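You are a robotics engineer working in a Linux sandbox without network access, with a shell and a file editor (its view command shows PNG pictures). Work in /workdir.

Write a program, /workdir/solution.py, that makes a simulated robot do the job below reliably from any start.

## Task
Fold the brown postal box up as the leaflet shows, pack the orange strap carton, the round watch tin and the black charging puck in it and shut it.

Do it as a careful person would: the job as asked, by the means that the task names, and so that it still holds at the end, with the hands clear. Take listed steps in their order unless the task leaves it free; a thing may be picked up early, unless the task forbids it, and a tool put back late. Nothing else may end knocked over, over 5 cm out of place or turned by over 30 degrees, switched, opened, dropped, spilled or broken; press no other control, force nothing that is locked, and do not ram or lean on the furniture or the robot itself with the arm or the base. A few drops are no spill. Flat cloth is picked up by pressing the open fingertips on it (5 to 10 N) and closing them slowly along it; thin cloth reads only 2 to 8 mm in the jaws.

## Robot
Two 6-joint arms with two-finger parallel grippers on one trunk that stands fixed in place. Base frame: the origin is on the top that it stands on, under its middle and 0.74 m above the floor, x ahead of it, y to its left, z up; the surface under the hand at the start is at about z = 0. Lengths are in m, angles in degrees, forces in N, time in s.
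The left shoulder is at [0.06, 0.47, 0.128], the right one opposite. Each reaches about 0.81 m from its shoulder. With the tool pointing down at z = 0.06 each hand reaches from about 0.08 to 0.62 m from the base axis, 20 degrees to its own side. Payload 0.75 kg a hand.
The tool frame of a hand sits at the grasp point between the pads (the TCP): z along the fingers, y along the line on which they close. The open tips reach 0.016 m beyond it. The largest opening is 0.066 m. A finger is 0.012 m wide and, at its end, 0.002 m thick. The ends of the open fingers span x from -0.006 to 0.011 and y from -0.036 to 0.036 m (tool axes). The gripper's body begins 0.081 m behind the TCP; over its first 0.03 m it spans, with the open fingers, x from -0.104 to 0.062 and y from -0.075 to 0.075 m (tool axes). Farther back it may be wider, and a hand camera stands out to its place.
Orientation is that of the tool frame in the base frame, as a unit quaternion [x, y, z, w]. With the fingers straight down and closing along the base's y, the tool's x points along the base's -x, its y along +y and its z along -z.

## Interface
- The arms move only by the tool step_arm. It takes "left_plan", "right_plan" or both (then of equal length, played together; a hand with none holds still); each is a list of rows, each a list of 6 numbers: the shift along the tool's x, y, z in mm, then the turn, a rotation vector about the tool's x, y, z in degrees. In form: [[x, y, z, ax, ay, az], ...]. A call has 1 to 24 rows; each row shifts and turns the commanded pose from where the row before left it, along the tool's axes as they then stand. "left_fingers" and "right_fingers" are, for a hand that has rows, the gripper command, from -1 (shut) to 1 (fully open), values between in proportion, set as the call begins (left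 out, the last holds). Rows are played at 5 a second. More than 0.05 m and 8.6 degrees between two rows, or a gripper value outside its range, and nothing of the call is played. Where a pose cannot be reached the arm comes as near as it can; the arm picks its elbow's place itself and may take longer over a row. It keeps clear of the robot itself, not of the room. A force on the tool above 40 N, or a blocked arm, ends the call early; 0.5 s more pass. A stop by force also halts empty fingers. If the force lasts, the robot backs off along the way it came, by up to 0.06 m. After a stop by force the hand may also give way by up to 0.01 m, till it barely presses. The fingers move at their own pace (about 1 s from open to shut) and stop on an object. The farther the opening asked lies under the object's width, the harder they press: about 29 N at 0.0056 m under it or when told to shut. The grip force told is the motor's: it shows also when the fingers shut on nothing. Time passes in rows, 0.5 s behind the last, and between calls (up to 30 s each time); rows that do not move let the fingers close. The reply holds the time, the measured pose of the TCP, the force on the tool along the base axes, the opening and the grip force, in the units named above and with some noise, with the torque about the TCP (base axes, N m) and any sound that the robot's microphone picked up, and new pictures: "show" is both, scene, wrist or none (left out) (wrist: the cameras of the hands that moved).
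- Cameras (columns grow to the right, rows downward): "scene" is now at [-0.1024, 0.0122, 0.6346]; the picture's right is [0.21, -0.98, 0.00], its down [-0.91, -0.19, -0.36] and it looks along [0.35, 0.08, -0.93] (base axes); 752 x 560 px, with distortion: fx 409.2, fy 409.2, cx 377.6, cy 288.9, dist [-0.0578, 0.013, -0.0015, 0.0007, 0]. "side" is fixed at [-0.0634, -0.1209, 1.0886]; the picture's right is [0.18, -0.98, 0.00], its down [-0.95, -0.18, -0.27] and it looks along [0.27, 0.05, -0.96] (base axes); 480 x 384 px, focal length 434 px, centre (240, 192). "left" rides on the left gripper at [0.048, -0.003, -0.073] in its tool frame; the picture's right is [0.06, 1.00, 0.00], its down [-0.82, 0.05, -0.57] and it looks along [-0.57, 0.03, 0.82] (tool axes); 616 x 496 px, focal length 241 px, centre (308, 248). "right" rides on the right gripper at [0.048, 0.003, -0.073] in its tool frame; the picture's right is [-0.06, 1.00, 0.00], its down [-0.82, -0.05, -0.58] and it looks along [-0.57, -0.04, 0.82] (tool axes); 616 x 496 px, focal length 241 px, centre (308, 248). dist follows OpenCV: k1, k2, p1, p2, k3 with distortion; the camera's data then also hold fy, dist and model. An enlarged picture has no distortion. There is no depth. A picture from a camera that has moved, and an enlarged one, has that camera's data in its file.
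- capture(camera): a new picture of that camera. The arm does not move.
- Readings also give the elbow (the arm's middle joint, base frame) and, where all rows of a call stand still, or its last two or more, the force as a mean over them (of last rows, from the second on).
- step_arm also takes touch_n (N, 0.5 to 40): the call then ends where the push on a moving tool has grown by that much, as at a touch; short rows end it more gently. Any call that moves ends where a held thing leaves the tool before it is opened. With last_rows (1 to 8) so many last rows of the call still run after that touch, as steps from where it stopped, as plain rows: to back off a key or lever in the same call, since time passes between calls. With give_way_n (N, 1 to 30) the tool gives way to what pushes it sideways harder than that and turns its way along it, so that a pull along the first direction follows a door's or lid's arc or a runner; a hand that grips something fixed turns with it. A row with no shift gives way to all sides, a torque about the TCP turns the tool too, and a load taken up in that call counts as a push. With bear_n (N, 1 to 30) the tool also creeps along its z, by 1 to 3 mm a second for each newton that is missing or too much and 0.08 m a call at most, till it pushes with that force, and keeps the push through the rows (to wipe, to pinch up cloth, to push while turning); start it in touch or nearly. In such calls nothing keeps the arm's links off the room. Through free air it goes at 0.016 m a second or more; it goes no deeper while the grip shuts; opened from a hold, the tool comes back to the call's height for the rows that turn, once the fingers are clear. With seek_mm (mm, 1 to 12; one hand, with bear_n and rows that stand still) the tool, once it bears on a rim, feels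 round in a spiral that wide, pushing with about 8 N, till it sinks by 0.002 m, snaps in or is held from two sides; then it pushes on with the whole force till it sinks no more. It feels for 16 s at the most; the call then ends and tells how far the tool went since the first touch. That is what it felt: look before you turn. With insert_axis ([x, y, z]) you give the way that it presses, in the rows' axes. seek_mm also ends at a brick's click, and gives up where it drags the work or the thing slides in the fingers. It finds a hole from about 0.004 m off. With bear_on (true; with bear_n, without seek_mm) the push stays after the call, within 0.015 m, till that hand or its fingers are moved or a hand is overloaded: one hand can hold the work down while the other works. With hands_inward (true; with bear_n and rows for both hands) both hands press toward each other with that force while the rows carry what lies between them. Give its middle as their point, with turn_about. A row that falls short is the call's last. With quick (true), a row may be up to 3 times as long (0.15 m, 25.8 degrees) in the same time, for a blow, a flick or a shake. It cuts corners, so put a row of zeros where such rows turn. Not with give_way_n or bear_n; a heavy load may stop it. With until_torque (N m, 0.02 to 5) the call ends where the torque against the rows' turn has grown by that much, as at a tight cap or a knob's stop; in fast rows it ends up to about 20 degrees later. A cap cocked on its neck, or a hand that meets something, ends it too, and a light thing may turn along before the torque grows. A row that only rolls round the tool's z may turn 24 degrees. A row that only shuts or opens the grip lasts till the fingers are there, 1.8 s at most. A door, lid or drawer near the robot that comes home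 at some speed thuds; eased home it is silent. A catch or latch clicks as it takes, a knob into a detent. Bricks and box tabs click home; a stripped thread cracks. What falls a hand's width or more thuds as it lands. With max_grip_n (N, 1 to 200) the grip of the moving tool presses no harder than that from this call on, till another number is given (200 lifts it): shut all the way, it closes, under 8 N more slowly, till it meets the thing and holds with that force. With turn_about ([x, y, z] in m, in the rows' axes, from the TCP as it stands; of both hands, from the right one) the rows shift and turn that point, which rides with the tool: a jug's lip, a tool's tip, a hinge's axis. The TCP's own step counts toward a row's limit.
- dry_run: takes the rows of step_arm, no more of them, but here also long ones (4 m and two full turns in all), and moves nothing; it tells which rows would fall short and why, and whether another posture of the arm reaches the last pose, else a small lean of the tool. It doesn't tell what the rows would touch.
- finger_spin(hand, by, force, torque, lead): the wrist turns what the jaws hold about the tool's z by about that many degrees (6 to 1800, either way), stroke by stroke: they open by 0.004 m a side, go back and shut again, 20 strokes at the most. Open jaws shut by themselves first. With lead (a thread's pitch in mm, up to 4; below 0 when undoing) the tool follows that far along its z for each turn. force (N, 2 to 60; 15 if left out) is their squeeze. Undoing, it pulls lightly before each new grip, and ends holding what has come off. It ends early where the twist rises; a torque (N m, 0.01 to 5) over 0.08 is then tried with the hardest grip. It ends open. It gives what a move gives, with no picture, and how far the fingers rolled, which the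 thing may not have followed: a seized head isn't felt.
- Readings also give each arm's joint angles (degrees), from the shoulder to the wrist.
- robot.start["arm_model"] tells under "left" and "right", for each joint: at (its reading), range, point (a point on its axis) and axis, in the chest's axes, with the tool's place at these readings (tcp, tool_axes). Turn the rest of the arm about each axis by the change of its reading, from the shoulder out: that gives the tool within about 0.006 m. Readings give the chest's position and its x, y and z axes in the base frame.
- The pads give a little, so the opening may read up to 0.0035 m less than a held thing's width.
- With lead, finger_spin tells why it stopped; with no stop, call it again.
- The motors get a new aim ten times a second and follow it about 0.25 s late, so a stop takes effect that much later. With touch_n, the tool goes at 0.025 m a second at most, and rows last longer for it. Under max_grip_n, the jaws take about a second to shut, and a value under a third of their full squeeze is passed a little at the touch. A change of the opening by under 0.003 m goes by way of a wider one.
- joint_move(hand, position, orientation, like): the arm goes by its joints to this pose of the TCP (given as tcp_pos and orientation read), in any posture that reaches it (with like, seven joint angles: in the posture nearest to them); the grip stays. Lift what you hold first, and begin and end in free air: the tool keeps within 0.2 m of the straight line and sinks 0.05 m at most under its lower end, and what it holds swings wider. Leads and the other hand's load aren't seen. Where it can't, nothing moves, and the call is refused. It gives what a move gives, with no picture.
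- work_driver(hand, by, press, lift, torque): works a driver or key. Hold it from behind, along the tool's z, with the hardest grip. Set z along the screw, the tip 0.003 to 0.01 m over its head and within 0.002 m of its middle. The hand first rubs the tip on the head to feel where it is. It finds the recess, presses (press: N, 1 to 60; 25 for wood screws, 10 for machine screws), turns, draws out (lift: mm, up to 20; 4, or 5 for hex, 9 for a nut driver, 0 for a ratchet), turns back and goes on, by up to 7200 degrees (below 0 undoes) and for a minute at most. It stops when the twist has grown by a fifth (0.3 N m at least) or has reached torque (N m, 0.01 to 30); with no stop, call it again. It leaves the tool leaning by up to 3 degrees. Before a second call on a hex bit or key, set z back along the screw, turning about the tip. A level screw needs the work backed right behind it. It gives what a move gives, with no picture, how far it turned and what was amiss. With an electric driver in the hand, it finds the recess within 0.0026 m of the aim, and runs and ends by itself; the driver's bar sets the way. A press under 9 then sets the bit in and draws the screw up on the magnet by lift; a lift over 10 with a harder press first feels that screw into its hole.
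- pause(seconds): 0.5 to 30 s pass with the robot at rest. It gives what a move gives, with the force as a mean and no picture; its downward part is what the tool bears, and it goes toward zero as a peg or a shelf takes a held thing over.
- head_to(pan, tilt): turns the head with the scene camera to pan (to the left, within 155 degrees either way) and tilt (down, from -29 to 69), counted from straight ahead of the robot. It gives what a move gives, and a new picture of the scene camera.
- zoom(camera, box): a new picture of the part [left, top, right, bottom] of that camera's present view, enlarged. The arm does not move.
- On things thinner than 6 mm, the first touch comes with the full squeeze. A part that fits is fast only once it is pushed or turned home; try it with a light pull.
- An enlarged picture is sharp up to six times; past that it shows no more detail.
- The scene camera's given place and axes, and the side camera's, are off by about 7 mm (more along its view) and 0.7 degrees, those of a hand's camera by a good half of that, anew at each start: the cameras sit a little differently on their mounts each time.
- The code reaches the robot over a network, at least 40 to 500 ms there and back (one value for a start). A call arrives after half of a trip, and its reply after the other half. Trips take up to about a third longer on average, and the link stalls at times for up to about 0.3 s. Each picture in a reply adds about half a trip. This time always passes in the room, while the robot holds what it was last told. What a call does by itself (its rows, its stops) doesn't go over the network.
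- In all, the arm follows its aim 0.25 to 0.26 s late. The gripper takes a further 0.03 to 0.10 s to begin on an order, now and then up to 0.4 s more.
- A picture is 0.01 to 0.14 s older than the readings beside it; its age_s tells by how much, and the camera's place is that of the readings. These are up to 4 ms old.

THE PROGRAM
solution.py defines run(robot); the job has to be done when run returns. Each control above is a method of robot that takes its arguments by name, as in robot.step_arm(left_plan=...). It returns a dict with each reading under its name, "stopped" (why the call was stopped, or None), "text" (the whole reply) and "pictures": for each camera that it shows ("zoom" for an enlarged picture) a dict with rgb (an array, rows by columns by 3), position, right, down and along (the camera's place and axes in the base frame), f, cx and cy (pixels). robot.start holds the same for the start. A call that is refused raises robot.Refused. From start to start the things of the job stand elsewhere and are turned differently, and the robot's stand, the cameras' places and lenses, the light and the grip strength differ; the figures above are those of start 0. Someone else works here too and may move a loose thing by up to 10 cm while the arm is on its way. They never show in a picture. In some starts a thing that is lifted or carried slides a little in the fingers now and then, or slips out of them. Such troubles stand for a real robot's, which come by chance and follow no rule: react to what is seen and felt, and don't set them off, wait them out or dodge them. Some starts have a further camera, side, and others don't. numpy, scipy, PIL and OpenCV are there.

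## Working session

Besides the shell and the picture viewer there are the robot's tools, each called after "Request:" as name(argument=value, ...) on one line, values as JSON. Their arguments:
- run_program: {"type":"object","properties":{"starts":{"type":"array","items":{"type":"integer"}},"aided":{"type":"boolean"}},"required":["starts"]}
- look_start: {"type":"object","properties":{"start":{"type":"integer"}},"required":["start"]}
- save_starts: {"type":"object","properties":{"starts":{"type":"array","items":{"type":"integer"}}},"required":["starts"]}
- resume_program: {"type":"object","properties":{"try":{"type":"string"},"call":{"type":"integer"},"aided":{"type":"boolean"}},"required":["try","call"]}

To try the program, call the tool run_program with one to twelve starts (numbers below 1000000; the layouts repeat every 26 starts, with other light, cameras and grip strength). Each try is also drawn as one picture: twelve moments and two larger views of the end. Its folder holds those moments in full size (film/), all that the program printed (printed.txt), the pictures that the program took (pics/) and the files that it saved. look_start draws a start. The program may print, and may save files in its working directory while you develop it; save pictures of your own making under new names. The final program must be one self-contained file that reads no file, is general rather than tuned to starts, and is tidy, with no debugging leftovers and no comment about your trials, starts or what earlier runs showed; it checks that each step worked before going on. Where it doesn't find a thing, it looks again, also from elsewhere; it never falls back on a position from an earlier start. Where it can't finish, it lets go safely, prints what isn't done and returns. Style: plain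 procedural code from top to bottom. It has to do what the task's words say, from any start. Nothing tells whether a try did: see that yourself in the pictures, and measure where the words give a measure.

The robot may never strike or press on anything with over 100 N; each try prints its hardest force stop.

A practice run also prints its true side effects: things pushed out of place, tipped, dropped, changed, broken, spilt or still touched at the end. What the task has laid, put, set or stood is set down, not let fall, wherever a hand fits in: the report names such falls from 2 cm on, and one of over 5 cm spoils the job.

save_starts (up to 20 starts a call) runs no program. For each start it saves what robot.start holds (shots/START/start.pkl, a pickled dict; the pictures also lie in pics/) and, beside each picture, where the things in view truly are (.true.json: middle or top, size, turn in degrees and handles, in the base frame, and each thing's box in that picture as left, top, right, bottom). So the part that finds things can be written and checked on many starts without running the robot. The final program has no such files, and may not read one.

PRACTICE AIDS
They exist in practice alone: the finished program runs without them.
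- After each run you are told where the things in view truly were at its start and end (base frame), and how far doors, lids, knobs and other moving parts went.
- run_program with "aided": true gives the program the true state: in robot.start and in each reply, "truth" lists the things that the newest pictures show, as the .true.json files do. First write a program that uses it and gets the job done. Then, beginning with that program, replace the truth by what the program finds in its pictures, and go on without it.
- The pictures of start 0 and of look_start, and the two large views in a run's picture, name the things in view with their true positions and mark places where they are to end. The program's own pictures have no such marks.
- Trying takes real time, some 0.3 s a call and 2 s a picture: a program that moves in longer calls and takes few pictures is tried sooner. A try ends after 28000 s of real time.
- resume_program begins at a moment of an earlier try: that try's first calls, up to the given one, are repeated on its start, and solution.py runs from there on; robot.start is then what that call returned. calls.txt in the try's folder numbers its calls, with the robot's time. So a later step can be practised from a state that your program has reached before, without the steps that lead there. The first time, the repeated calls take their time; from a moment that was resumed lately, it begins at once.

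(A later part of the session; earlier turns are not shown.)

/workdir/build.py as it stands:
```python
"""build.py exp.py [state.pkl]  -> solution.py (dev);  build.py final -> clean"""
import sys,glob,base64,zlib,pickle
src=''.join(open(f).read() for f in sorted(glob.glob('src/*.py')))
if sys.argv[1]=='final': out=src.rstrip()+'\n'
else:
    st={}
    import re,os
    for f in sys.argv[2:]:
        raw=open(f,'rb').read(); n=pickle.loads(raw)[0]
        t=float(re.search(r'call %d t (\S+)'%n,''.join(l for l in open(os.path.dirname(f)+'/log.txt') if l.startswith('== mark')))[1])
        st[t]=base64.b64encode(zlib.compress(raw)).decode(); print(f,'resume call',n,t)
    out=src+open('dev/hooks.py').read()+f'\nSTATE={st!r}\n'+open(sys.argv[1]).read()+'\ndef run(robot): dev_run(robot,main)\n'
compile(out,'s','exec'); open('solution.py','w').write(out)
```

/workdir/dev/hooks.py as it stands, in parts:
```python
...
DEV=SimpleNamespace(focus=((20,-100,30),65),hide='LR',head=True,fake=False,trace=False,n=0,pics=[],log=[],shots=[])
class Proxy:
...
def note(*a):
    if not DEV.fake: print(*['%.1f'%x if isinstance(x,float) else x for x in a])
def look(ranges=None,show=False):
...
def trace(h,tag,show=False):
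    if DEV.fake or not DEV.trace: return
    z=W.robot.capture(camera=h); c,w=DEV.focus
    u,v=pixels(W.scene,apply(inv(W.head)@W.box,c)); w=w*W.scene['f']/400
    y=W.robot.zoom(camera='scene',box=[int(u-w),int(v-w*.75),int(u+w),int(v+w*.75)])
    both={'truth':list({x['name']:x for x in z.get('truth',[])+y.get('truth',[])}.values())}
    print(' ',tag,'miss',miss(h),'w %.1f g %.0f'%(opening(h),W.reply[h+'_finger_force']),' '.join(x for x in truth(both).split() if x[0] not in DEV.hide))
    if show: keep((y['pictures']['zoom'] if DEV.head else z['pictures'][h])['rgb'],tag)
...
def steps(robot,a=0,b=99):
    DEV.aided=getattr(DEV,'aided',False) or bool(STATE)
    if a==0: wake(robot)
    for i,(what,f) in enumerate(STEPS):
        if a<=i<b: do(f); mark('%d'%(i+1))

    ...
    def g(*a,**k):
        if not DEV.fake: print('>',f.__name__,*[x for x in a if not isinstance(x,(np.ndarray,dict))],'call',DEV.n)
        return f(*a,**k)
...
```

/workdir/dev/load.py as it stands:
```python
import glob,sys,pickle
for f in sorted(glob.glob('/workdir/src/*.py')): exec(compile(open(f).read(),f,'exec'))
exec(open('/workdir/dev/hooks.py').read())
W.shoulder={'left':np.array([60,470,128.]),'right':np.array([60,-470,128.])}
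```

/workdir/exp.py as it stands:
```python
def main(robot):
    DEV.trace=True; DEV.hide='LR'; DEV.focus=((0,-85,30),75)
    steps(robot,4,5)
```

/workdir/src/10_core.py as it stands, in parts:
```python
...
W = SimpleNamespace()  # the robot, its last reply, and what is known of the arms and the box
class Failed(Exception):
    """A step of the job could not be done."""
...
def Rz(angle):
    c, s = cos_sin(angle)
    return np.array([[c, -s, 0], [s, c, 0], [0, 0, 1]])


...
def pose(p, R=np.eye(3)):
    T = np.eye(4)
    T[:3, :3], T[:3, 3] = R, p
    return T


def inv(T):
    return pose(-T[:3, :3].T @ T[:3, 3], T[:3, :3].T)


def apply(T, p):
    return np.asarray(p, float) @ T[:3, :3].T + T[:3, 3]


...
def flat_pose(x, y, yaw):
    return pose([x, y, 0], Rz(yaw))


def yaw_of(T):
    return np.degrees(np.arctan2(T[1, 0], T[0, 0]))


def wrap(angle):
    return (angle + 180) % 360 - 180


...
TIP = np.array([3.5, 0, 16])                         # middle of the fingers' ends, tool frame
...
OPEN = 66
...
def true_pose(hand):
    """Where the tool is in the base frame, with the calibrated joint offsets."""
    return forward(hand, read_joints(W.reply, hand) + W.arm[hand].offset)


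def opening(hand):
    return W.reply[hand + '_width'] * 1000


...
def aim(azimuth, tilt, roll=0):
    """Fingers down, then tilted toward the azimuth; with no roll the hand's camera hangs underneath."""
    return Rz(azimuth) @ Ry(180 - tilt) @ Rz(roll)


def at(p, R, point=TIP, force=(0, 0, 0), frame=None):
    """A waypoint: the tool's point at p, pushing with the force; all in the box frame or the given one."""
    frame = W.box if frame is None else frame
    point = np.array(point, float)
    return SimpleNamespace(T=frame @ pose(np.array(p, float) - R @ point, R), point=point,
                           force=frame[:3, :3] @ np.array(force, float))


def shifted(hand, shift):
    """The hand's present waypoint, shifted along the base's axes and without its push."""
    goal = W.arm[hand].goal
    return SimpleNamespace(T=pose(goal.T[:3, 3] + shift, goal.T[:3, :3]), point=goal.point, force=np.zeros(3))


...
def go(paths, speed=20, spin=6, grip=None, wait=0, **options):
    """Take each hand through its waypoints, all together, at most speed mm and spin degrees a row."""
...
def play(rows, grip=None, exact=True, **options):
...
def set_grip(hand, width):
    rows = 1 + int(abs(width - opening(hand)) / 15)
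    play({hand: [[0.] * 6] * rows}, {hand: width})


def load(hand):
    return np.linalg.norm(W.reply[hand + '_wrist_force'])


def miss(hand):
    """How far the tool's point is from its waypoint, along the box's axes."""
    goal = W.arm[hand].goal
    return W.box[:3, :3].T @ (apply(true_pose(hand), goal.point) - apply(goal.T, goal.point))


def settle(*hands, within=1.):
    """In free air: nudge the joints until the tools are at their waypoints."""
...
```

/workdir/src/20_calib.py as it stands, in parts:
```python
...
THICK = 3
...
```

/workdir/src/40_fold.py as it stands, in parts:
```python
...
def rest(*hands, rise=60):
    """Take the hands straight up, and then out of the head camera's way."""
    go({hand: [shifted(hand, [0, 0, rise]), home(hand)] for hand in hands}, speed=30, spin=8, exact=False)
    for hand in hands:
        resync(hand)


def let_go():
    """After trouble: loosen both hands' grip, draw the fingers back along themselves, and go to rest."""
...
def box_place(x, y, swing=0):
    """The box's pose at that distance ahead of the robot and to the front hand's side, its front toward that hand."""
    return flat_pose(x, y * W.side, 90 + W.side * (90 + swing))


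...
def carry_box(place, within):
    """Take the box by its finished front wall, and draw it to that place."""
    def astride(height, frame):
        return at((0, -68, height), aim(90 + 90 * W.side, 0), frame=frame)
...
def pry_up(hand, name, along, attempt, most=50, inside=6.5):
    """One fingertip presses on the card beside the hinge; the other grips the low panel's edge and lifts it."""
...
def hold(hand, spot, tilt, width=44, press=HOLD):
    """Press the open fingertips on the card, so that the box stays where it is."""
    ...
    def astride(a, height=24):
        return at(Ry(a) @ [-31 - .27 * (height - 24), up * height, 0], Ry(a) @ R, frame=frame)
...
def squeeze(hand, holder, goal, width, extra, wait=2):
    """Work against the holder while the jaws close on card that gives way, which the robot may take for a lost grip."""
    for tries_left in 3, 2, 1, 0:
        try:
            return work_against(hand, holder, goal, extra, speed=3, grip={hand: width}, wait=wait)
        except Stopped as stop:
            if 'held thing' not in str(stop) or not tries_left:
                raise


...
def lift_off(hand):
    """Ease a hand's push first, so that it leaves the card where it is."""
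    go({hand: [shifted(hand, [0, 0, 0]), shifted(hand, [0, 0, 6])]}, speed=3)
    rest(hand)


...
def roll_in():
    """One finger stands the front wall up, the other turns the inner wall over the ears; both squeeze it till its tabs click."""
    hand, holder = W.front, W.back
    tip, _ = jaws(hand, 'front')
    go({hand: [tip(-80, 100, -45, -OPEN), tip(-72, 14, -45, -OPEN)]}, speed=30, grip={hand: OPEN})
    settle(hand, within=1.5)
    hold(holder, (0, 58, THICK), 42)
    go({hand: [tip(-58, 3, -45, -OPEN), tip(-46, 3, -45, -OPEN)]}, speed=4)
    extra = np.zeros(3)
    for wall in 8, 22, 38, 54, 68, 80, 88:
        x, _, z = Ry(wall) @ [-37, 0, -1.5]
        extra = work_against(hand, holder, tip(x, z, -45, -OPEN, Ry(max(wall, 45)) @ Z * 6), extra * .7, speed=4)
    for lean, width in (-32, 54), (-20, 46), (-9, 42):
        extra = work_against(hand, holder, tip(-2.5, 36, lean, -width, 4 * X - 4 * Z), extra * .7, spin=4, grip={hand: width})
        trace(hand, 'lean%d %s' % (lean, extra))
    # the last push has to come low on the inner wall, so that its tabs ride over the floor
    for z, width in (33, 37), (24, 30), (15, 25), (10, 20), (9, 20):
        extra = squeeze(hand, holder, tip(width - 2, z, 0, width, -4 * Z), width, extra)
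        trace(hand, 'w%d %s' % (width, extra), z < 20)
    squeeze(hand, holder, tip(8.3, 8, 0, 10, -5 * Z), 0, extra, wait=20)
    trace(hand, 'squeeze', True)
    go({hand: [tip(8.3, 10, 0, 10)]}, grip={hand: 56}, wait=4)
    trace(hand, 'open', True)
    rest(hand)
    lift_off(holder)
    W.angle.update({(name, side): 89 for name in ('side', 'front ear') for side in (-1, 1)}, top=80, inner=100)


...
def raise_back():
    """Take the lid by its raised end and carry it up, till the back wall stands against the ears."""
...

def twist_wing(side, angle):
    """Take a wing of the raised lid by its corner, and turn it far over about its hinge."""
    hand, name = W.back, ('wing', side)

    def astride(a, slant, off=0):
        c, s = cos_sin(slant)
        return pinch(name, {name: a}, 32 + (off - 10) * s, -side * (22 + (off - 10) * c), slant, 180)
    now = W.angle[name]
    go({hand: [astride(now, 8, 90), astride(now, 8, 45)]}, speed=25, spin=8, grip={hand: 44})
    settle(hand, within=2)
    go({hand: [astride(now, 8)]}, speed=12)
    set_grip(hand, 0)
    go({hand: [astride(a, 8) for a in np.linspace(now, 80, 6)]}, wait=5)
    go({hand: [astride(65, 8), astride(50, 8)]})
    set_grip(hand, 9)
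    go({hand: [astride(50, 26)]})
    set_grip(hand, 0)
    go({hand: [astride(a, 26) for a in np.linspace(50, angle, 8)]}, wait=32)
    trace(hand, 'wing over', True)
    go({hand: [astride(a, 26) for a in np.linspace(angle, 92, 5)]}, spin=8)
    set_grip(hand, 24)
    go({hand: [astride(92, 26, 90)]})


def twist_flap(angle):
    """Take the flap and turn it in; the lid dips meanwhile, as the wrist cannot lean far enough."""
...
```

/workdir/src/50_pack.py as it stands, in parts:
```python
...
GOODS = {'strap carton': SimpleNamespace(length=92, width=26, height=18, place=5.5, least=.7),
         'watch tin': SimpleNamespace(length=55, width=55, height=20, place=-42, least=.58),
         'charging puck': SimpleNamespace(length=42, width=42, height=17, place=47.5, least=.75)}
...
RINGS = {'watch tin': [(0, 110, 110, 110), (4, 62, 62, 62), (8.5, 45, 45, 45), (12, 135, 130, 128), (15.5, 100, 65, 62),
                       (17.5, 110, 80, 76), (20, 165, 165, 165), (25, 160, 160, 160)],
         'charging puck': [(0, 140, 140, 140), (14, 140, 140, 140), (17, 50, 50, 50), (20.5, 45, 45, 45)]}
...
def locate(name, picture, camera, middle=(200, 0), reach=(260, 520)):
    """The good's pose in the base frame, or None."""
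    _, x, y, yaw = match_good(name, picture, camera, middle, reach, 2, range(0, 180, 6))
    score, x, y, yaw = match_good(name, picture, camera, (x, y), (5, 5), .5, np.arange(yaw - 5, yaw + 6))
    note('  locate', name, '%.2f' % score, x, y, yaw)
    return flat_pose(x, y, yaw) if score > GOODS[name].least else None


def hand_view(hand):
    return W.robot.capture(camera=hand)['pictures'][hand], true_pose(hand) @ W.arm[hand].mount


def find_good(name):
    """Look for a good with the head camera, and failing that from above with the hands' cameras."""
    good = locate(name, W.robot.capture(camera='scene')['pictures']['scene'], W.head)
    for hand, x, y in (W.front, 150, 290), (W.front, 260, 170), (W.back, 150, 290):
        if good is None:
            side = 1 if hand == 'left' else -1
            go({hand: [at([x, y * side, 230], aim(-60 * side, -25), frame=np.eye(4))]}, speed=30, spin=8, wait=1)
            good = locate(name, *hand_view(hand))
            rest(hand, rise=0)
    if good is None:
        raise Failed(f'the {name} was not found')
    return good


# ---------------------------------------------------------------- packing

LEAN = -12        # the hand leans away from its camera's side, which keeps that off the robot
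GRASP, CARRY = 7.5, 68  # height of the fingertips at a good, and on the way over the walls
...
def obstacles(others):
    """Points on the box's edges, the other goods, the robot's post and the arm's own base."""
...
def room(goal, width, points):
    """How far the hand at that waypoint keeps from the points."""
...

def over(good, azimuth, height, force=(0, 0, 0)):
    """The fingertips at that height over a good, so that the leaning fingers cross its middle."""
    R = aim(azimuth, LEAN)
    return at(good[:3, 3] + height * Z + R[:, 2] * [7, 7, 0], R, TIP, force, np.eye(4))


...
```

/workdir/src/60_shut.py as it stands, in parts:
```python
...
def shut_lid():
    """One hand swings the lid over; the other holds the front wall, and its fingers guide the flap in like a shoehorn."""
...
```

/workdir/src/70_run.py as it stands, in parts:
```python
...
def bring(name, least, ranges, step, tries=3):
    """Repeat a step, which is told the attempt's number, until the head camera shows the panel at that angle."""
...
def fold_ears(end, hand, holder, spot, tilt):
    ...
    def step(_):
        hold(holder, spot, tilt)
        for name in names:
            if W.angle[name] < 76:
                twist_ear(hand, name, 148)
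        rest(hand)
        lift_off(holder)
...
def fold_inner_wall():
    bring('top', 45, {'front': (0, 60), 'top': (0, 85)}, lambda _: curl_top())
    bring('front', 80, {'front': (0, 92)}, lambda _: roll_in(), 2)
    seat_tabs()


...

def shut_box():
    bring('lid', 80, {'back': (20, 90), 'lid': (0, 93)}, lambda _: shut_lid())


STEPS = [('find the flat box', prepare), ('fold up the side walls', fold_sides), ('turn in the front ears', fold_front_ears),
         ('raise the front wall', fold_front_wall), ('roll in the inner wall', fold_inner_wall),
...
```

Request:
resume_program(try="054_start37", call=314, aided=true)

```text
start 37: the program ran to its end; ended at 737 s after 177 calls; force stops 0; side effects: none; picture: runs/059_start37/film.png
truly, at the start (base frame, m): brown postal box middle [0.205, -0.108, 0.002], turned 177.0 degrees; orange strap carton middle [0.149, 0.258, 0.013], turned 110.0 degrees; brown postal box inside top [0.205, -0.109, 0.003], turned 177.0 degrees; round watch tin middle [0.076, 0.236, 0.014], turned 107.0 degrees; black charging puck middle [0.217, 0.28, 0.013], turned 107.0 degrees; brown postal box left front ear middle [0.321, -0.016, 0.002], turned to -0.0 degrees (shut 90.0, open 0.0); brown postal box wall top middle [0.212, 0.015, 0.002], turned to -0.0 degrees (shut 90.0, open 0.0); brown postal box front wall middle [0.211, -0.012, 0.002], turned to -0.0 degrees (shut 90.0, open 0.0); brown postal box inner wall middle [0.214, 0.042, 0.002], turned to 0.0 degrees (shut 90.0, open 0.0); postal box leaflet middle [0.481, -0.04, 0.133], turned -95.0 degrees; brown postal box left side middle [0.316, -0.114, 0.002], turned to 0.0 degrees (shut 90.0, open 0.0); brown postal box right front ear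 middle [0.1, -0.004, 0.002], turned to -0.0 degrees (shut 90.0, open 0.0); brown postal box left back ear middle [0.31, -0.209, 0.002], turned to 0.0 degrees (shut 90.0, open 0.0); brown postal box right side middle [0.095, -0.101, 0.002], turned to 0.0 degrees (shut 90.0, open 0.0); brown postal box back wall middle [0.2, -0.203, 0.002], turned to -0.0 degrees (shut 90.0, open 0.0); goods tray middle [0.149, 0.258, 0.006], turned 107.0 degrees
truly, at the end (base frame, m): brown postal box middle [0.185, -0.109, 0.002], turned 179.0 degrees; orange strap carton middle [0.149, 0.258, 0.013], turned 110.0 degrees; brown postal box inside top [0.184, -0.11, 0.003], turned 179.0 degrees; round watch tin middle [0.076, 0.236, 0.014], turned 107.0 degrees; black charging puck middle [0.217, 0.28, 0.013], turned 107.0 degrees; brown postal box lid flap middle [0.179, -0.381, 0.002], turned to 0.4 degrees (shut 90.0, open 0.0); brown postal box left lid wing middle [0.281, -0.3, 0.002], turned to 0.3 degrees (shut 90.0, open 0.0); brown postal box lid middle [0.181, -0.295, 0.002], turned to -0.0 degrees (shut 90.0, open 0.0); goods tray middle [0.149, 0.258, 0.006], turned 107.0 degrees; brown postal box left back ear middle [0.27, -0.206, 0.025], turned to -0.8 degrees (shut 90.0, open 0.0); brown postal box right lid wing middle [0.081, -0.296, 0.002], turned to 0.2 degrees (shut 90.0, open 0.0); brown postal box back wall middle [0.183, -0.204, 0.002], turned to 0.0 degrees (shut 90.0, open 0.0); brown postal box right back ear middle [0.095, -0.202, 0.025], turned to -0.8 degrees (shut 90.0, open 0.0); brown postal box left side middle [0.271, -0.11, 0.026], turned to 89.1 degrees (shut 90.0, open 0.0); brown postal box right side middle [0.098, -0.107, 0.026], turned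 to 89.1 degrees (shut 90.0, open 0.0); brown postal box wall top middle [0.186, -0.04, 0.05], turned to 88.7 degrees (shut 90.0, open 0.0)
truly, parts that move: brown postal box left front ear turns from 90 (shut) to 0 (open) degrees: -0 at the start, -0 to 104.4 on the way, 89.6 at the end; brown postal box wall top turns from 90 (shut) to 0 (open) degrees: -0 at the start, -0 to 91.8 on the way, 88.7 at the end; brown postal box front wall turns from 90 (shut) to 0 (open) degrees: -0 at the start, -0 to 90 on the way, 89.4 at the end; brown postal box inner wall turns from 90 (shut) to 0 (open) degrees: 0 at the start, 0 to 109.7 on the way, 90.5 at the end; brown postal box left side turns from 90 (shut) to 0 (open) degrees: 0 at the start, 0 to 89.3 on the way, 89.1 at the end; brown postal box right front ear turns from 90 (shut) to 0 (open) degrees: -0 at the start, -0 to 103.6 on the way, 89.6 at the end; brown postal box left back ear turns from 90 (shut) to 0 (open) degrees: 0 at the start, -0.9 to 0 on the way, -0.8 at the end; brown postal box right side turns from 90 (shut) to 0 (open) degrees: 0 at the start, 0 to 89.3 on the way, 89.1 at the end
== mark 5 call 491 t 736.6
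```

```bash
cd /workdir; cut -c1-150 runs/059_start37/log.txt
```

```text
> curl_top call 314
  astride miss [ 0.1 -0.4 -0.1] w 46.1 g 0 dbox 0,-0,-0 F=44 T=1 I=39
  clamped miss [ 0.3  0.3 -0.8] w 2.5 g 23 dbox 0,6,-0 F=37 I=16
  lean-26 miss [-0.2 -1.2 -3.3] w 3.6 g 23 dbox 0,6,1 F=33 T=9 I=30
  lean-22 miss [-0.3 -1.5 -2.8] w 4.3 g 23 dbox 0,4,-0 F=24 T=14 I=38
  lean-18 miss [-0.1 -0.7 -1.8] w 5.0 g 23 dbox 0,3,-0 TILT 1 z0.002 F=13 T=19 I=46
  lean-12 miss [-0.1 -2.6 -2.3] w 5.4 g 23 dbox 0,-0,-0 T=31 I=52
  lean10 miss [-0.1 -3.5 -1.4] w 5.0 g 23 dbox 0,-0,-0 T=53 I=52
  lean25 miss [-0.1 -3.9 -0.3] w 4.7 g 23 dbox 0,-0,-0 T=71 I=52
  lean37 miss [-0.3 -2.9 -0.1] w 4.0 g 22 dbox 0,2,-0 T=90 I=46
LOOK t559 185,-104,179 mv 0,8,-0 sh 0.71 F=9 T=62 | err -1,0,0.2 | true  
> roll_in call 356
  lean-32 [0.3 2.8 0.9] miss [ 0.2 -0.5 -1.8] w 54.0 g 0 dbox 1,2,-0 F=84 T=44 I=40
  lean-20 [-0.   3.6  1.7] miss [ 0.5  1.5 -0.6] w 46.1 g 0 dbox 1,2,-0 F=87 T=51 I=46
  lean-9 [-0.1  3.4  1.7] miss [ 0.8  1.1 -0.3] w 42.1 g 0 dbox 1,2,-0 F=87 T=60 I=50
  w37 [0.3 2.2 1.7] miss [ 1.  -1.7 -1.3] w 37.4 g 0 dbox 1,2,-0 F=87 T=71 I=59
   STOP call 381 t 596.7 stopped in row 4 (left hand): the held thing left the tool; the commanded pose is now the  work_against:905 < squeeze:936 < r
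   STOP call 382 t 597.6 stopped in row 2 (left hand): the held thing left the tool; the commanded pose is now the  work_against:905 < squeeze:936 < r
   STOP call 383 t 598.7 stopped in row 2 (left hand): the held thing left the tool; the commanded pose is now the  work_against:905 < squeeze:936 < r
  w30 [0.6 1.4 0.3] miss [0.5 0.2 2.7] w 29.5 g 2 dbox 1,2,-0 F=89 T=83 I=59
   STOP call 387 t 604.2 stopped in row 4 (left hand): the held thing left the tool; the commanded pose is now the  work_against:905 < squeeze:936 < r
  w25 [ 0.7  0.8 -1.5] miss [-0.2  1.1  4.2] w 23.8 g 2 dbox 2,3,-0 F=88 T=86 I=67
  w20 [ 0.7  0.9 -3.8] miss [-0.4  2.8  5.9] w 20.9 g 2 dbox 2,3,-0 F=89 T=92 I=69
  w20 [ 0.5  1.7 -5.4] miss [-0.7  3.1  4.9] w 21.2 g 3 dbox 2,3,-0 F=89 T=92 I=69
  squeeze miss [-0.6  6.2  6. ] w 17.6 g 15 dbox 2,3,-0 F=89 T=82 I=84
  open miss [ 1.9  5.2 11. ] w 55.8 g 1 dbox 2,3,-0 F=86 T=74 I=64
LOOK t633 184,-106,179 mv 1,3,-0 sh 0.63 F=51 | err -0,1,-0.1 | true L=81 R=81 I=47 
> roll_in call 415
  lean-32 [ 0.8 -1.5 -0.7] miss [ 0.4 -1.7 -3.9] w 54.4 g 1 dbox 2,1,0 F=82 T=46 I=44
  lean-20 [0.4 0.2 0.4] miss [ 0.5  1.1 -0.7] w 46.4 g 0 dbox 2,1,0 F=88 T=46 I=50
  lean-9 [0.2 0.9 0.5] miss [0.5 1.1 0.2] w 41.8 g 1 dbox 2,1,0 F=90 T=49 I=59
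  w37 [ 0.5 -0.3  0.8] miss [ 0.7 -2.1 -2.2] w 36.7 g 1 dbox 2,1,0 F=87 T=62 I=68
  w30 [0.5 0.  1.6] miss [ 0.6 -0.2 -1.7] w 30.6 g 1 dbox 2,1,0 F=88 T=74 I=71
  w25 [ 0.8 -1.  -0.1] miss [0.2 0.2 3.1] w 25.2 g 1 dbox 2,1,0 F=88 T=82 I=73
   STOP call 447 t 678.2 stopped in row 3 (left hand): the held thing left the tool; the commanded pose is now the  work_against:905 < squeeze:936 < r
  w20 [ 1.  -1.4 -1.8] miss [0.2 1.3 4. ] w 20.5 g 2 dbox 2,1,0 F=89 T=86 I=76
  w20 [ 1.  -1.1 -2.6] miss [0.1 1.6 2.5] w 20.5 g 3 dbox 2,1,0 F=89 T=87 I=77
  squeeze miss [-0.   0.8  4. ] w 8.3 g 20 dbox 2,1,0 F=90 T=70 I=110
  open miss [2.4 1.9 7.5] w 55.8 g 0 dbox 2,1,0 F=90 T=73 I=106
LOOK t705 182,-109,179 mv 2,3,0 sh 0.70 F=90 | err -0,1,-0.1 | true T=74 
> seat_tabs call 472
   HEARD click, click call 478
LOOK t732 182,-109,179 mv 0,-1,0 sh 0.72  | err -0,0,0.1 | true T=89 
== mark 5 call 491 t 736.6
```

```bash
cd /workdir; python3 - <<'E'
exec(open('dev/load.py').read())
L=pickle.load(open('runs/059_start37/log.pkl','rb'))
for e in L:
    if 390<=e['n']<=404 or 451<=e['n']<=460:
        r=e['r']; print(e['n'],r['time'],r['left_width'],r['left_finger_force'],r['left_wrist_force'],e['arm']['left']['goal'].force.round(1),r['right_wrist_force'])
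import re
for d in sorted(glob.glob('runs/054_start*')):
    L=pickle.load(open(d+'/log.pkl','rb')); print(d[9:],max(e['r']['left_finger_force'] for e in L),end='; ')
E
```

```text
391 609.5 0.0209 2.3 [1.7, -11.2, 3.4] [ 0.7  0.8 -5.5] [0.7, 3.8, 15.1]
394 611.5 0.0212 3.0 [2.6, -11.6, 6.2] [ 0.7  0.9 -7.8] [0.7, 4.2, 13.9]
397 617.2 0.0176 15.2 [3.0, -14.1, 5.5] [  0.5   1.7 -10.4] [-1.8, 1.5, 17.2]
400 620.3 0.0558 0.6 [1.3, -1.7, -3.1] [0. 0. 0.] [-1.2, 2.2, 17.9]
403 625.5 0.0554 0.1 [0.7, -0.9, -4.3] [0. 0. 0.] [-1.4, 1.8, 16.8]
451 682.9 0.0205 2.6 [1.4, -5.8, 6.2] [ 1.  -1.4 -5.8] [0.1, 1.7, 11.5]
454 688.6 0.0083 20.3 [1.6, -7.1, 3.4] [ 1.  -1.1 -7.6] [0.2, 1.8, 12.9]
457 691.6 0.0558 0.1 [-0.4, -0.5, -5.4] [0. 0. 0.] [-0.6, 2.1, 12.7]
460 696.9 0.0558 0.0 [-0.5, -1.7, -4.3] [0. 0. 0.] [-1.3, 0.3, 13.0]
start1 33.5; start13 32.6; start30 30.5; start31 32.8; start33 22.7; start34 23.6; start35 33.6; start36 27.5; start37 23.6; start38 0.2; start40 25.5; start41 33.6; 
```

```bash
cd /workdir; python3 - <<'E'
def sub(f,a,b):
    s=open(f).read(); assert s.count(a)==1,(f,a,s.count(a)); open(f,'w').write(s.replace(a,b))
C,F,P,S,R='src/10_core.py','src/40_fold.py','src/50_pack.py','src/60_shut.py','src/70_run.py'
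s=open(F).read()
a=s.index('    # the last push has to come low'); b=s.index("    go({hand: [tip(8.3, 10, 0, 10)]}")
s=s[:a]+'''    for z, width in (33, 37), (22, 33), (12, 30), (10, 29):
        extra = squeeze(hand, holder, tip(width - 2, z, 0, width, -4 * Z), width, extra)
        trace(hand, 'w%d %s' % (width, extra), z < 20)
    # the last push comes low on the inner wall, and rocking the jaws lifts its tabs over the floor
    for lean in 0, 0, 0, -10, 0, -14, 0, -14, 0:
        width = opening(hand)
        squeeze(hand, holder, tip(-1.5, 10, lean, 4 - width, -3 * X), max(width - 10, 0), extra * [1, 1, 0], wait=6)
        trace(hand, 'rock%d' % lean, True)
        if opening(hand) < 10.5:
            break
    play({hand: [[0.] * 6] * 12}, {hand: 0})
    trace(hand, 'squeeze', True)
'''+s[b:]
open(F,'w').write(s)
sub(F,"for tries_left in 3, 2, 1, 0:","for tries_left in range(6, -1, -1):")
E
python3 build.py exp.py runs/054_start37/state_4.pkl
```

```text
runs/054_start37/state_4.pkl resume call 314 517.5
```

Request:
resume_program(try="054_start37", call=314, aided=true)

```text
start 37: the program ran to its end; ended at 663 s after 122 calls; force stops 0; side effects: none; picture: runs/060_start37/film.png
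truly, at the start (base frame, m): brown postal box middle [0.205, -0.108, 0.002], turned 177.0 degrees; orange strap carton middle [0.149, 0.258, 0.013], turned 110.0 degrees; brown postal box inside top [0.205, -0.109, 0.003], turned 177.0 degrees; round watch tin middle [0.076, 0.236, 0.014], turned 107.0 degrees; black charging puck middle [0.217, 0.28, 0.013], turned 107.0 degrees; brown postal box left front ear middle [0.321, -0.016, 0.002], turned to -0.0 degrees (shut 90.0, open 0.0); brown postal box wall top middle [0.212, 0.015, 0.002], turned to -0.0 degrees (shut 90.0, open 0.0); brown postal box front wall middle [0.211, -0.012, 0.002], turned to -0.0 degrees (shut 90.0, open 0.0); brown postal box inner wall middle [0.214, 0.042, 0.002], turned to 0.0 degrees (shut 90.0, open 0.0); postal box leaflet middle [0.481, -0.04, 0.133], turned -95.0 degrees; brown postal box left side middle [0.316, -0.114, 0.002], turned to 0.0 degrees (shut 90.0, open 0.0); brown postal box right front ear middle [0.1, -0.004, 0.002], turned to -0.0 degrees (shut 90.0, open 0.0); brown postal box left back ear middle [0.31, -0.209, 0.002], turned to 0.0 degrees (shut 90.0, open 0.0); brown postal box right side middle [0.095, -0.101, 0.002], turned to 0.0 degrees (shut 90.0, open 0.0); brown postal box back wall middle [0.2, -0.203, 0.002], turned to -0.0 degrees (shut 90.0, open 0.0); goods tray middle [0.149, 0.258, 0.006], turned 107.0 degrees
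truly, at the end (base frame, m): brown postal box middle [0.185, -0.107, 0.002], turned 179.0 degrees; orange strap carton middle [0.149, 0.258, 0.013], turned 110.0 degrees; brown postal box inside top [0.185, -0.108, 0.003], turned 179.0 degrees; round watch tin middle [0.076, 0.236, 0.014], turned 107.0 degrees; black charging puck middle [0.217, 0.28, 0.013], turned 107.0 degrees; brown postal box lid flap middle [0.18, -0.379, 0.002], turned to 0.4 degrees (shut 90.0, open 0.0); brown postal box left lid wing middle [0.282, -0.298, 0.002], turned to 0.3 degrees (shut 90.0, open 0.0); brown postal box lid middle [0.182, -0.293, 0.002], turned to 0.0 degrees (shut 90.0, open 0.0); goods tray middle [0.149, 0.258, 0.006], turned 107.0 degrees; brown postal box left back ear middle [0.271, -0.204, 0.025], turned to -0.8 degrees (shut 90.0, open 0.0); brown postal box right lid wing middle [0.082, -0.294, 0.002], turned to 0.3 degrees (shut 90.0, open 0.0); brown postal box back wall middle [0.184, -0.203, 0.002], turned to -0.0 degrees (shut 90.0, open 0.0); brown postal box right back ear middle [0.096, -0.2, 0.025], turned to -0.9 degrees (shut 90.0, open 0.0); brown postal box left side middle [0.272, -0.108, 0.026], turned to 89.1 degrees (shut 90.0, open 0.0); brown postal box right side middle [0.099, -0.105, 0.026], turned to 89.1 degrees (shut 90.0, open 0.0); brown postal box wall top middle [0.187, -0.038, 0.05], turned to 88.5 degrees (shut 90.0, open 0.0)
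truly, parts that move: brown postal box left front ear turns from 90 (shut) to 0 (open) degrees: -0 at the start, -0 to 101.3 on the way, 89.6 at the end; brown postal box wall top turns from 90 (shut) to 0 (open) degrees: -0 at the start, -0 to 95.2 on the way, 88.5 at the end; brown postal box front wall turns from 90 (shut) to 0 (open) degrees: -0 at the start, -0 to 90.7 on the way, 89.4 at the end; brown postal box inner wall turns from 90 (shut) to 0 (open) degrees: 0 at the start, 0 to 107.6 on the way, 90.7 at the end; brown postal box left side turns from 90 (shut) to 0 (open) degrees: 0 at the start, 0 to 89.3 on the way, 89.1 at the end; brown postal box right front ear turns from 90 (shut) to 0 (open) degrees: -0 at the start, -0 to 98.6 on the way, 89.6 at the end; brown postal box left back ear turns from 90 (shut) to 0 (open) degrees: 0 at the start, -0.9 to 0 on the way, -0.8 at the end; brown postal box right side turns from 90 (shut) to 0 (open) degrees: 0 at the start, 0 to 89.3 on the way, 89.1 at the end
== mark 5 call 436 t 662.8
```

```bash
cd /workdir; cut -c1-110 runs/060_start37/log.txt | tail -n +8
```

```text
  lean10 miss [-0.6 -3.6 -1.4] w 4.3 g 22 dbox 1,-1,-0 T=65 I=41
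  lean25 miss [-0.3 -4.2 -0.4] w 4.0 g 23 dbox 1,-1,-0 T=82 I=42
  lean37 miss [-0.9 -2.7 -0.3] w 3.6 g 23 dbox 1,1,-0 T=95 I=40
LOOK t560 184,-105,179 mv 1,9,-0 sh 0.73 F=12 T=58 | err -1,1,0.2 | true  
> roll_in call 357
  lean-32 [ 0.4 -0.5 -0.8] miss [-1.2 -1.4 -1.7] w 54.0 g 0 dbox 1,1,-0 F=84 T=49 I=35
  lean-20 [-0.2  1.1  0.1] miss [-1.2  1.4  0.3] w 46.1 g 0 dbox 1,1,-0 F=88 T=53 I=41
  lean-9 [-0.5  1.9 -0.5] miss [-1.   2.3  2.6] w 42.1 g 0 dbox 1,1,-0 F=90 T=59 I=45
  w37 [-0.3  0.3 -0.3] miss [-0.5 -2.9 -2.4] w 37.4 g 0 dbox 1,1,-0 F=87 T=77 I=53
  w33 [-0.2  0.6  0.8] miss [ 0.9 -0.5 -2.5] w 33.8 g 1 dbox 1,1,-0 F=88 T=86 I=58
  w30 [-0.2  1.   1.9] miss [ 0.7 -0.5 -2.6] w 29.9 g 0 dbox 1,1,-0 F=88 T=90 I=64
  w29 [-0.2  1.6  3. ] miss [ 0.8 -0.  -2. ] w 29.9 g 1 dbox 1,1,-0 F=88 T=91 I=64
  rock0 miss [ 0.7 -1.1 -2.6] w 22.3 g 9 dbox 1,1,-0 F=89 T=88 I=75
  rock0 miss [ 0.5 -1.8 -0.9] w 13.3 g 5 dbox 1,1,-0 F=89 T=71 I=104
  rock0 miss [ 0.3  0.8 -1.1] w 8.6 g 15 dbox 1,1,-0 F=90 T=73 I=108
  squeeze miss [ 0.3  0.7 -0.7] w 8.6 g 14 dbox 1,1,-0 F=90 T=73 I=108
  open miss [-3.6 -1.1 -0.1] w 55.8 g 0 dbox 1,1,-0 F=90 T=75 I=104
LOOK t630 183,-107,179 mv 1,2,-0 sh 0.74 F=90 | err -1,0,0.0 | true T=76 
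> seat_tabs call 417
   HEARD click, click call 423
LOOK t658 183,-107,179 mv -0,0,0 sh 0.73  | err -1,0,0.1 | true T=88 
== mark 5 call 436 t 662.8
```

```bash
cd /workdir; python3 - <<'E'
def sub(f,a,b):
    s=open(f).read(); assert s.count(a)==1,(f,a,s.count(a)); open(f,'w').write(s.replace(a,b))
C,F,P,S,R='src/10_core.py','src/40_fold.py','src/50_pack.py','src/60_shut.py','src/70_run.py'
s=open(P).read()
a=s.index('def find_good(name):'); b=s.index('# ---------------------------------------------------------------- packing')
s=s[:a]+'''def find_goods(wanted):
    """The poses of the goods that the head camera shows; a wanted one is also looked for with the hands' cameras."""
    picture = W.robot.capture(camera='scene')['pictures']['scene']
    goods = {name: locate(name, picture, W.head) for name in GOODS}
    for name in wanted:
        for hand, x, y in (W.front, 150, 290), (W.front, 260, 170), (W.back, 150, 290):
            if goods[name] is None:
                side = 1 if hand == 'left' else -1
                go({hand: [at([x, y * side, 230], aim(-60 * side, -25), frame=np.eye(4))]}, speed=30, spin=8, wait=1)
                goods[name] = locate(name, *hand_view(hand))
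                rest(hand, rise=0)
        if goods[name] is None:
            raise Failed(f'the {name} was not found')
    return {name: good for name, good in goods.items() if good is not None}


'''+s[b:]
a=s.index('def over(good')
s=s[:a]+'''def over(good, grasp, height, force=(0, 0, 0)):
    """The fingertips at that height over a good, so that the leaning fingers cross the place of the grasp."""
    R = aim(grasp.azimuth, LEAN)
    spot = good[:3, 3] + Rz(grasp.azimuth) @ X * grasp.along
    return at(spot + height * Z + R[:, 2] * [7, 7, 0], R, TIP, force, np.eye(4))


def grasps(name, good, others):
    """The ways to take the good: the hand's azimuth, its place along the good and its opening; the best first."""
    ahead, points, width = -45 * W.side, obstacles(others), GOODS[name].width
    turns = range(-110, 111, 20) if name in RINGS else [wrap(yaw_of(good) + half - ahead) for half in (0, 180)]
    options = [SimpleNamespace(azimuth=ahead + t, along=along, width=min(width + spare, OPEN)) for t in turns if abs(t) < 115
               for along in ([0] if name in RINGS else [0, -20, 20, -33, 33]) for spare in (16, 9)]
    return sorted(options, key=lambda g: abs(g.azimuth - ahead) / 50 + abs(g.along) / 12 - g.width / 1.5
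                  - min(room(over(good, g, GRASP), g.width, points), 8))


def holds(name):
    return -6 < opening(W.front) - GOODS[name].width < 3 and W.reply[W.front + '_finger_force'] > 8


def pick_up(name, good, grasp):
    """Hover over a good, look at it again from close by, and grip it. Returns its pose."""
    hand = W.front
    go({hand: [over(good, grasp, 130), over(good, grasp, 55)]}, speed=25, spin=8, grip={hand: grasp.width}, wait=1)
    seen = locate(name, *hand_view(hand), good[:2, 3], (14, 14))
    swing = 0 if seen is None else wrap(2 * (yaw_of(seen) - yaw_of(good))) / 2
    if seen is None or abs(swing) > 15 or np.linalg.norm(seen[:2, 3] - good[:2, 3]) > 12:
        raise Failed(f'the {name} has been moved')
    grasp.azimuth += swing
    go({hand: [over(seen, grasp, 32)]}, speed=8)
    settle(hand)
    go({hand: [over(seen, grasp, GRASP)]}, speed=5, wait=1)
    note('  at', name, miss(hand), grasp.along, grasp.width)
    if miss(hand)[2] > 5:
        raise Failed(f'the fingers did not get down beside the {name}')
    set_grip(hand, 0)
    go({hand: [over(seen, grasp, 38)]}, speed=8)
    if not holds(name):
        raise Failed(f'the {name} was not gripped')
    return seen


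def set_down(name, place, grasp):
    """Lower the held good onto its place, let go of it, and rise."""
    hand = W.front
    go({hand: [over(place, grasp, CARRY)]}, speed=15)
    settle(hand)
    go({hand: [over(place, grasp, 30)]}, speed=7)
    settle(hand, within=1.5)
    go({hand: [over(place, grasp, GRASP - 1, -2 * Z)]}, speed=4, wait=1)
    note('  down', name, miss(hand), opening(hand))
    if miss(hand)[2] > 11:
        raise Failed(f'the {name} did not get down to its place')
    go({hand: [over(place, grasp, GRASP - 1)]}, grip={hand: min(GOODS[name].width + 10, OPEN)}, wait=3)
    go({hand: [over(place, grasp, 45)]}, speed=8)
    rest(hand)


def place_for(name):
    """Where the good belongs, and the hand's azimuth there: the carton lengthwise in the middle, a round good on each side."""
    place = W.box @ flat_pose(GOODS[name].place * W.side, 0 if name not in RINGS else 12, 90)
    return place, wrap(yaw_of(W.box) + (90 + 90 * W.side if name in RINGS else 90))


def is_inside(name, good, margin):
    size, T = GOODS[name], inv(W.box) @ good
    reach = [size.width / 2] * 2 if name in RINGS else abs(T[:2, :2]) @ [size.length / 2, size.width / 2]
    return (abs(T[:2, 3]) + reach < np.add([73, 53], margin)).all()


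def pack(name):
    """Put a good in its place in the box; one that was moved or has slipped is looked for anew."""
    for attempt in range(8):
        look()
        others, (place, turned) = find_goods([name]), place_for(name)
        good = others.pop(name)
        off = inv(W.box) @ good - inv(W.box) @ place
        if is_inside(name, good, 3) and (abs(off[0, 3]) < 4.5 or attempt > 3):
            return
        options = grasps(name, good, others)
        grasp = options[attempt // 2 % len(options)]
        try:
            good = pick_up(name, good, grasp)
            way = place[:3, 3] - good[:3, 3]
            near = pose(way * max(0, 1 - 200 / np.linalg.norm(way))) @ good
            go({W.front: [over(near, grasp, 38), over(near, grasp, CARRY)]}, speed=15)
            set_down(name, place, SimpleNamespace(azimuth=turned, along=grasp.along))
        except Failed as trouble:
            print(f'Packing the {name} again: {trouble}')
            if holds(name):
                go({W.front: [shifted(W.front, Z * (CARRY - apply(true_pose(W.front), TIP)[2]))]}, speed=8)
                set_down(name, good, grasp)
            let_go()
    raise Failed(f'the {name} could not be packed')


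def pack_goods():
    for _ in range(2):
        for name in GOODS:
            pack(name)
        look()
        if all(is_inside(name, good, 5) for name, good in find_goods(GOODS).items()):
            return
    raise Failed('the goods do not all lie in the box')
'''
open(P,'w').write(s)
sub(F,"def twist_wing(side, angle):","def twist_wing(side, angle, slant=26):")
s=open(F).read()
s=s.replace("astride(50, 26)","astride(50, slant)").replace("astride(a, 26)","astride(a, slant)").replace("astride(92, 26, 90)","astride(92, slant, 90)")
open(F,'w').write(s)
sub(R,"""    for name in names:
        def step(_):
            hold(W.front, (-30 * W.side, 4, THICK), 23)
            twist_wing(name[1], 153)""","""    carry_box(box_place(168, 14), 9)
    for name in names:
        def step(attempt):
            hold(W.front, (-30 * W.side, 4, THICK), 23)
            twist_wing(name[1], DEV.wing[0] + 3 * attempt, DEV.wing[1])""")
sub(R,"lambda _: roll_in(), 2)","lambda _: roll_in())")
sub(R,"""def shut_box():
    bring('lid', 80, {'back': (20, 90), 'lid': (0, 93)}, lambda _: shut_lid())""","""def shut_box():
    def step(_):
        carry_box(box_place(168, 14), 16)
        shut_lid()
    bring('lid', 80, {'back': (20, 90), 'lid': (0, 93)}, step)""")
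E
cat > exp.py <<'E'
def main(robot):
    W.box=box_place(168,14)
    for sl in 26,34:
      for side in -1,1:
        hold(W.front, (-30 * W.side, 4, THICK), 23); 
        if sl==26: twist_wing(side,160,26)
        else: twist_wing(side,160,34)
        rest(W.back); lift_off(W.front)
    W.angle.update({('wing',1):88,('wing',-1):88})
    twist_flap(120); W.angle.update(flap=69,back=29)
    for along in 0,33,-33:
        place,turned=place_for('strap carton'); set_down('strap carton',place,SimpleNamespace(azimuth=turned,along=along))
    shut_lid()
E
python3 dev/dry.py runs/054_start30/state_7.pkl | cut -c1-170
```

```text
r twist_wing:356 < g:147 < main:6 {'leaf': -11} [116, -43, 163, -70, 30, -2]
r twist_wing:358 < g:147 < main:6 {'leaf': -18} [106, -27, 162, -105, 22, 31]
r twist_wing:360 < g:147 < main:6 {'sing': 11, 'leaf': -18} [84, -29, 151, 13, 12, -23]
r twist_wing:361 < g:147 < main:6 {'sing': 11} [95, -29, 153, -48, 12, 15]
r twist_wing:363 < g:147 < main:6 {'sing': 19} [105, -22, 142, -40, 38, 14]
r twist_wing:365 < g:147 < main:6 {'sing': 7, 'jump': -25, 'card': 1} [49, -12, 144, 67, 53, -25]
r twist_wing:367 < g:147 < main:6 {'sing': 7, 'jump': -37, 'card': 1} [82, -22, 137, 9, 37, -10]
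r twist_wing:356 < g:147 < main:7 {'leaf': -11} [116, -43, 163, -70, 30, -2]
r twist_wing:358 < g:147 < main:7 {'leaf': -18} [106, -27, 162, -105, 22, 31]
r twist_wing:360 < g:147 < main:7 {'sing': 11, 'leaf': -18} [84, -29, 151, 13, 12, -23]
r twist_wing:361 < g:147 < main:7 {'sing': 11} [95, -29, 153, -48, 12, 15]
r twist_wing:363 < g:147 < main:7 {'sing': 20} [107, -17, 137, -38, 48, 14]
r twist_wing:365 < g:147 < main:7 {'sing': 21, 'card': 1} [48, -7, 139, 62, 61, -23]
r twist_wing:367 < g:147 < main:7 {'sing': 21, 'jump': -15, 'card': 1} [82, -18, 131, 7, 46, -7]
r twist_flap:376 < g:147 < main:10 {'jump': -30} [79, -50, 151, -27, 39, 106]
r twist_flap:381 < g:147 < main:10 {'card': 1} [87, 19, 110, -26, 94, 88]
r twist_flap:383 < g:147 < main:10 {'card': 1} [87, 26, 73, -30, 120, 73]
r rest:14 < twist_flap:388 < g:147 {'jump': -15} [23, -33, 117, 2, 96, -20]
time 408.20000000000016
```

```bash
cd /workdir; python3 - <<'E'
import pickle,numpy as np
L=pickle.load(open('dev/layouts.pkl','rb'))
print(type(L)); k=list(L)[0]; print({n:(v.get('centre'),v.get('yaw'),v.get('size')) for n,v in L[k].items() if 'leaflet' in n} if isinstance(L[k],dict) else L[k][:1])
for k in sorted(L):
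    v=[v for n,v in L[k].items() if 'leaflet' in n]
    if v: print(k,[round(x*1000) for x in v[0]['centre'][:2]],v[0]['yaw'],end='; ')
E
for x in 150 158; do sed -i "s/W.box=box_place([0-9]*,14)/W.box=box_place($x,14)/" exp.py; echo; echo $x; python3 dev/dry.py runs/054_start30/state_7.pkl | grep -v main:6 | cut -c1-170; done
```

```text
<class 'dict'>
{'postal box leaflet': ([0.464, -0.016, 0.133], -83.0, [0.42, 0.193, 0.265])}
0 [464, -16] -83.0; 1 [465, 42] -90.0; 2 [415, -57] -84.0; 3 [416, -119] -92.0; 4 [437, -87] -93.0; 5 [442, -115] -75.0; 7 [442, -120] -84.0; 9 [479, -45] -74.0; 10 [408, -66] -90.0; 12 [426, 8] -86.0; 15 [483, -93] -99.0; 16 [471, -5] -100.0; 17 [442, -124] -95.0; 18 [464, -79] -106.0; 19 [492, 17] -91.0; 20 [434, -97] -100.0; 21 [461, -103] -93.0; 23 [441, -57] -82.0; 24 [474, -91] -85.0; 25 [486, 41] -92.0; 
150
r twist_wing:356 < g:147 < main:7 {'leaf': 5} [124, -40, 162, -71, 36, 5]
r twist_wing:358 < g:147 < main:7 {'leaf': -3} [113, -25, 161, -99, 27, 29]
r twist_wing:360 < g:147 < main:7 {'sing': 12, 'leaf': -3} [91, -29, 151, -8, 12, 3]
r twist_wing:361 < g:147 < main:7 {'sing': 12} [102, -29, 153, -57, 16, 28]
r twist_wing:365 < g:147 < main:7 {'card': 1} [51, -9, 141, 64, 59, -22]
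r twist_wing:367 < g:147 < main:7 {'card': 1} [87, -18, 131, 5, 46, -1]
r twist_flap:376 < g:147 < main:10 {'jump': -32} [89, -50, 151, -34, 45, 118]
r twist_flap:381 < g:147 < main:10 {'card': 1} [89, 19, 110, -24, 95, 89]
r twist_flap:383 < g:147 < main:10 {'lim': 5, 'card': 1} [89, 26, 73, -28, 121, 75]
r twist_flap:385 < g:147 < main:10 {'lim': 5} [89, 3, 107, -24, 92, 91]
r rest:14 < twist_flap:388 < g:147 {'jump': -16} [23, -33, 117, 2, 96, -20]
time 408.20000000000016

158
r twist_wing:356 < g:147 < main:7 {'leaf': -2} [121, -41, 163, -71, 33, 2]
r twist_wing:358 < g:147 < main:7 {'leaf': -10} [110, -26, 161, -102, 25, 30]
r twist_wing:360 < g:147 < main:7 {'sing': 11, 'leaf': -10} [88, -29, 151, 1, 11, -9]
r twist_wing:361 < g:147 < main:7 {'sing': 11} [99, -29, 153, -54, 14, 23]
r twist_wing:365 < g:147 < main:7 {'card': 1} [49, -8, 140, 63, 60, -23]
r twist_wing:367 < g:147 < main:7 {'card': 1} [85, -18, 131, 6, 46, -4]
r twist_flap:376 < g:147 < main:10 {'jump': -31} [84, -50, 151, -31, 42, 113]
r twist_flap:381 < g:147 < main:10 {'card': 1} [88, 19, 110, -25, 94, 89]
r twist_flap:383 < g:147 < main:10 {'lim': 6, 'card': 1} [89, 26, 73, -29, 120, 74]
r twist_flap:385 < g:147 < main:10 {'lim': 6} [88, 3, 107, -24, 92, 90]
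r rest:14 < twist_flap:388 < g:147 {'jump': -16} [23, -33, 117, 2, 96, -20]
time 408.4000000000002
```

```bash
cd /workdir; python3 - <<'E'
exec(open('dev/load.py').read())
for d in ('054_start36','054_start30'):
    S=pickle.load(open('runs/'+d+'/shots.pkl','rb'))
    L=pickle.load(open('runs/'+d+'/log.pkl','rb'))
    import re
    n=int(re.search(r'> twist_wing -1.* call (\d+)',open('runs/'+d+'/log.txt').read())[1])
    print(d,[(e['n'],np.round(e['r']['right_wrist_force']).astype(int).tolist()) for e in L if n<e['n']<n+12])
import json
fs=sorted(glob.glob('runs/054_start36/pics/*_scene.png')); print(fs[1],fs[-1])
a,b=cv2.imread(fs[1]),cv2.imread(fs[-1]); cv2.imwrite('/tmp/ab.jpg',np.hstack([a[:380,150:650],b[:380,150:650]]))
E
```

```text
054_start36 [(454, [2, -1, 4]), (455, [-6, -6, 3]), (456, [-7, -6, 1]), (457, [4, 0, 2]), (458, [-6, -5, 1]), (459, [-3, -4, 0]), (460, [-6, -5, 0]), (461, [-5, -5, 0]), (462, [5, 4, -2]), (463, [4, 3, -1]), (464, [3, 2, -2])]
054_start30 [(474, [1, -1, 3]), (475, [-3, -4, 2]), (476, [-6, -4, 2]), (477, [5, 5, -3]), (478, [-4, -2, -2]), (479, [-6, -2, -1]), (480, [-5, -5, 0]), (481, [-5, -6, 1]), (482, [2, 4, 2]), (483, [1, 3, -1]), (484, [2, 2, -1])]
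runs/054_start36/pics/005_scene.png runs/054_start36/pics/770_scene.png
```

View /tmp/ab.jpg

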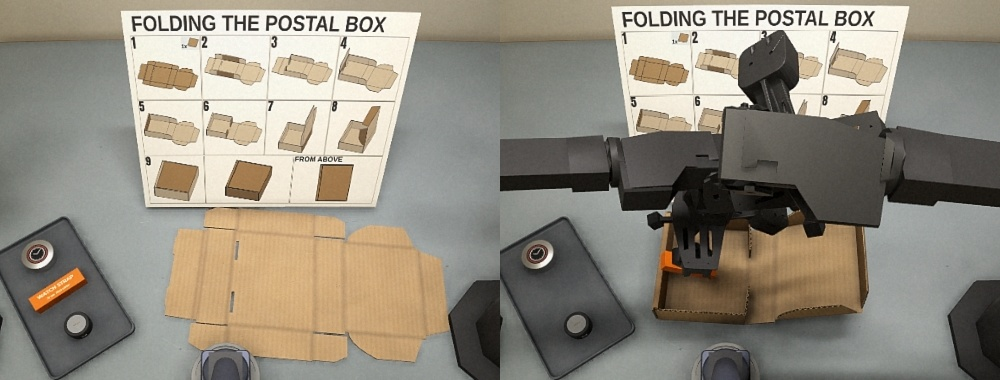

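```bash
cd /workdir; cat > exp.py <<'E'
def main(robot):
    W.angle.update({('wing',1):88,('wing',-1):88},flap=69,back=29)
    for x in 153,168:
      W.box=box_place(x,14)
      for name in GOODS:
        place,turned=place_for(name); g=SimpleNamespace(azimuth=turned,along=0)
        if x==153: set_down(name,place,g)
        else: set_down(name,place,g)
      if x==153: shut_lid()
      else: shut_lid()
    W.box=box_place(175,24); W.angle.update({('wing',1):0,('wing',-1):0},flap=10,back=33)
    carry_box(box_place(153,14),9)
    W.box=box_place(150,12); W.angle.update(flap=0,back=0); pry_up(W.back,'flap',0,0); W.angle.update(flap=28); raise_back()
E
python3 dev/dry.py runs/054_start30/state_7.pkl | cut -c1-170
```

```text
r rest:14 < pry_up:137 < g:147 {'jump': -16} [23, -33, 117, 2, 96, -20]
time 349.7999999999999/workdir/src/40_fold.py:125: RuntimeWarning: divide by zero encountered in scalar divide
  press = press * min(1, 34 / load(hand))
```

```bash
cd /workdir; sed -i 's/box_place(168, 14)/box_place(153, 14)/' src/70_run.py; python3 - <<'E'
def sub(f,a,b):
    s=open(f).read(); assert s.count(a)==1,(f,a,s.count(a)); open(f,'w').write(s.replace(a,b))
sub('src/40_fold.py',"press = press * min(1, 34 / load(hand))","press = press * 34 / max(load(hand), 34)")
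sub('src/70_run.py',"carry_box(box_place(153, 14), 16)","carry_box(box_place(160, 14), 20)")
E
cat > exp.py <<'E'
def main(robot):
    DEV.wing=[(158,26),(157,34),(163,34)][int(robot.start['pictures']['scene']['rgb'].sum())%3]; print('wing',DEV.wing)
    steps(robot)
E
python3 build.py exp.py
```

```text
(no output)
```

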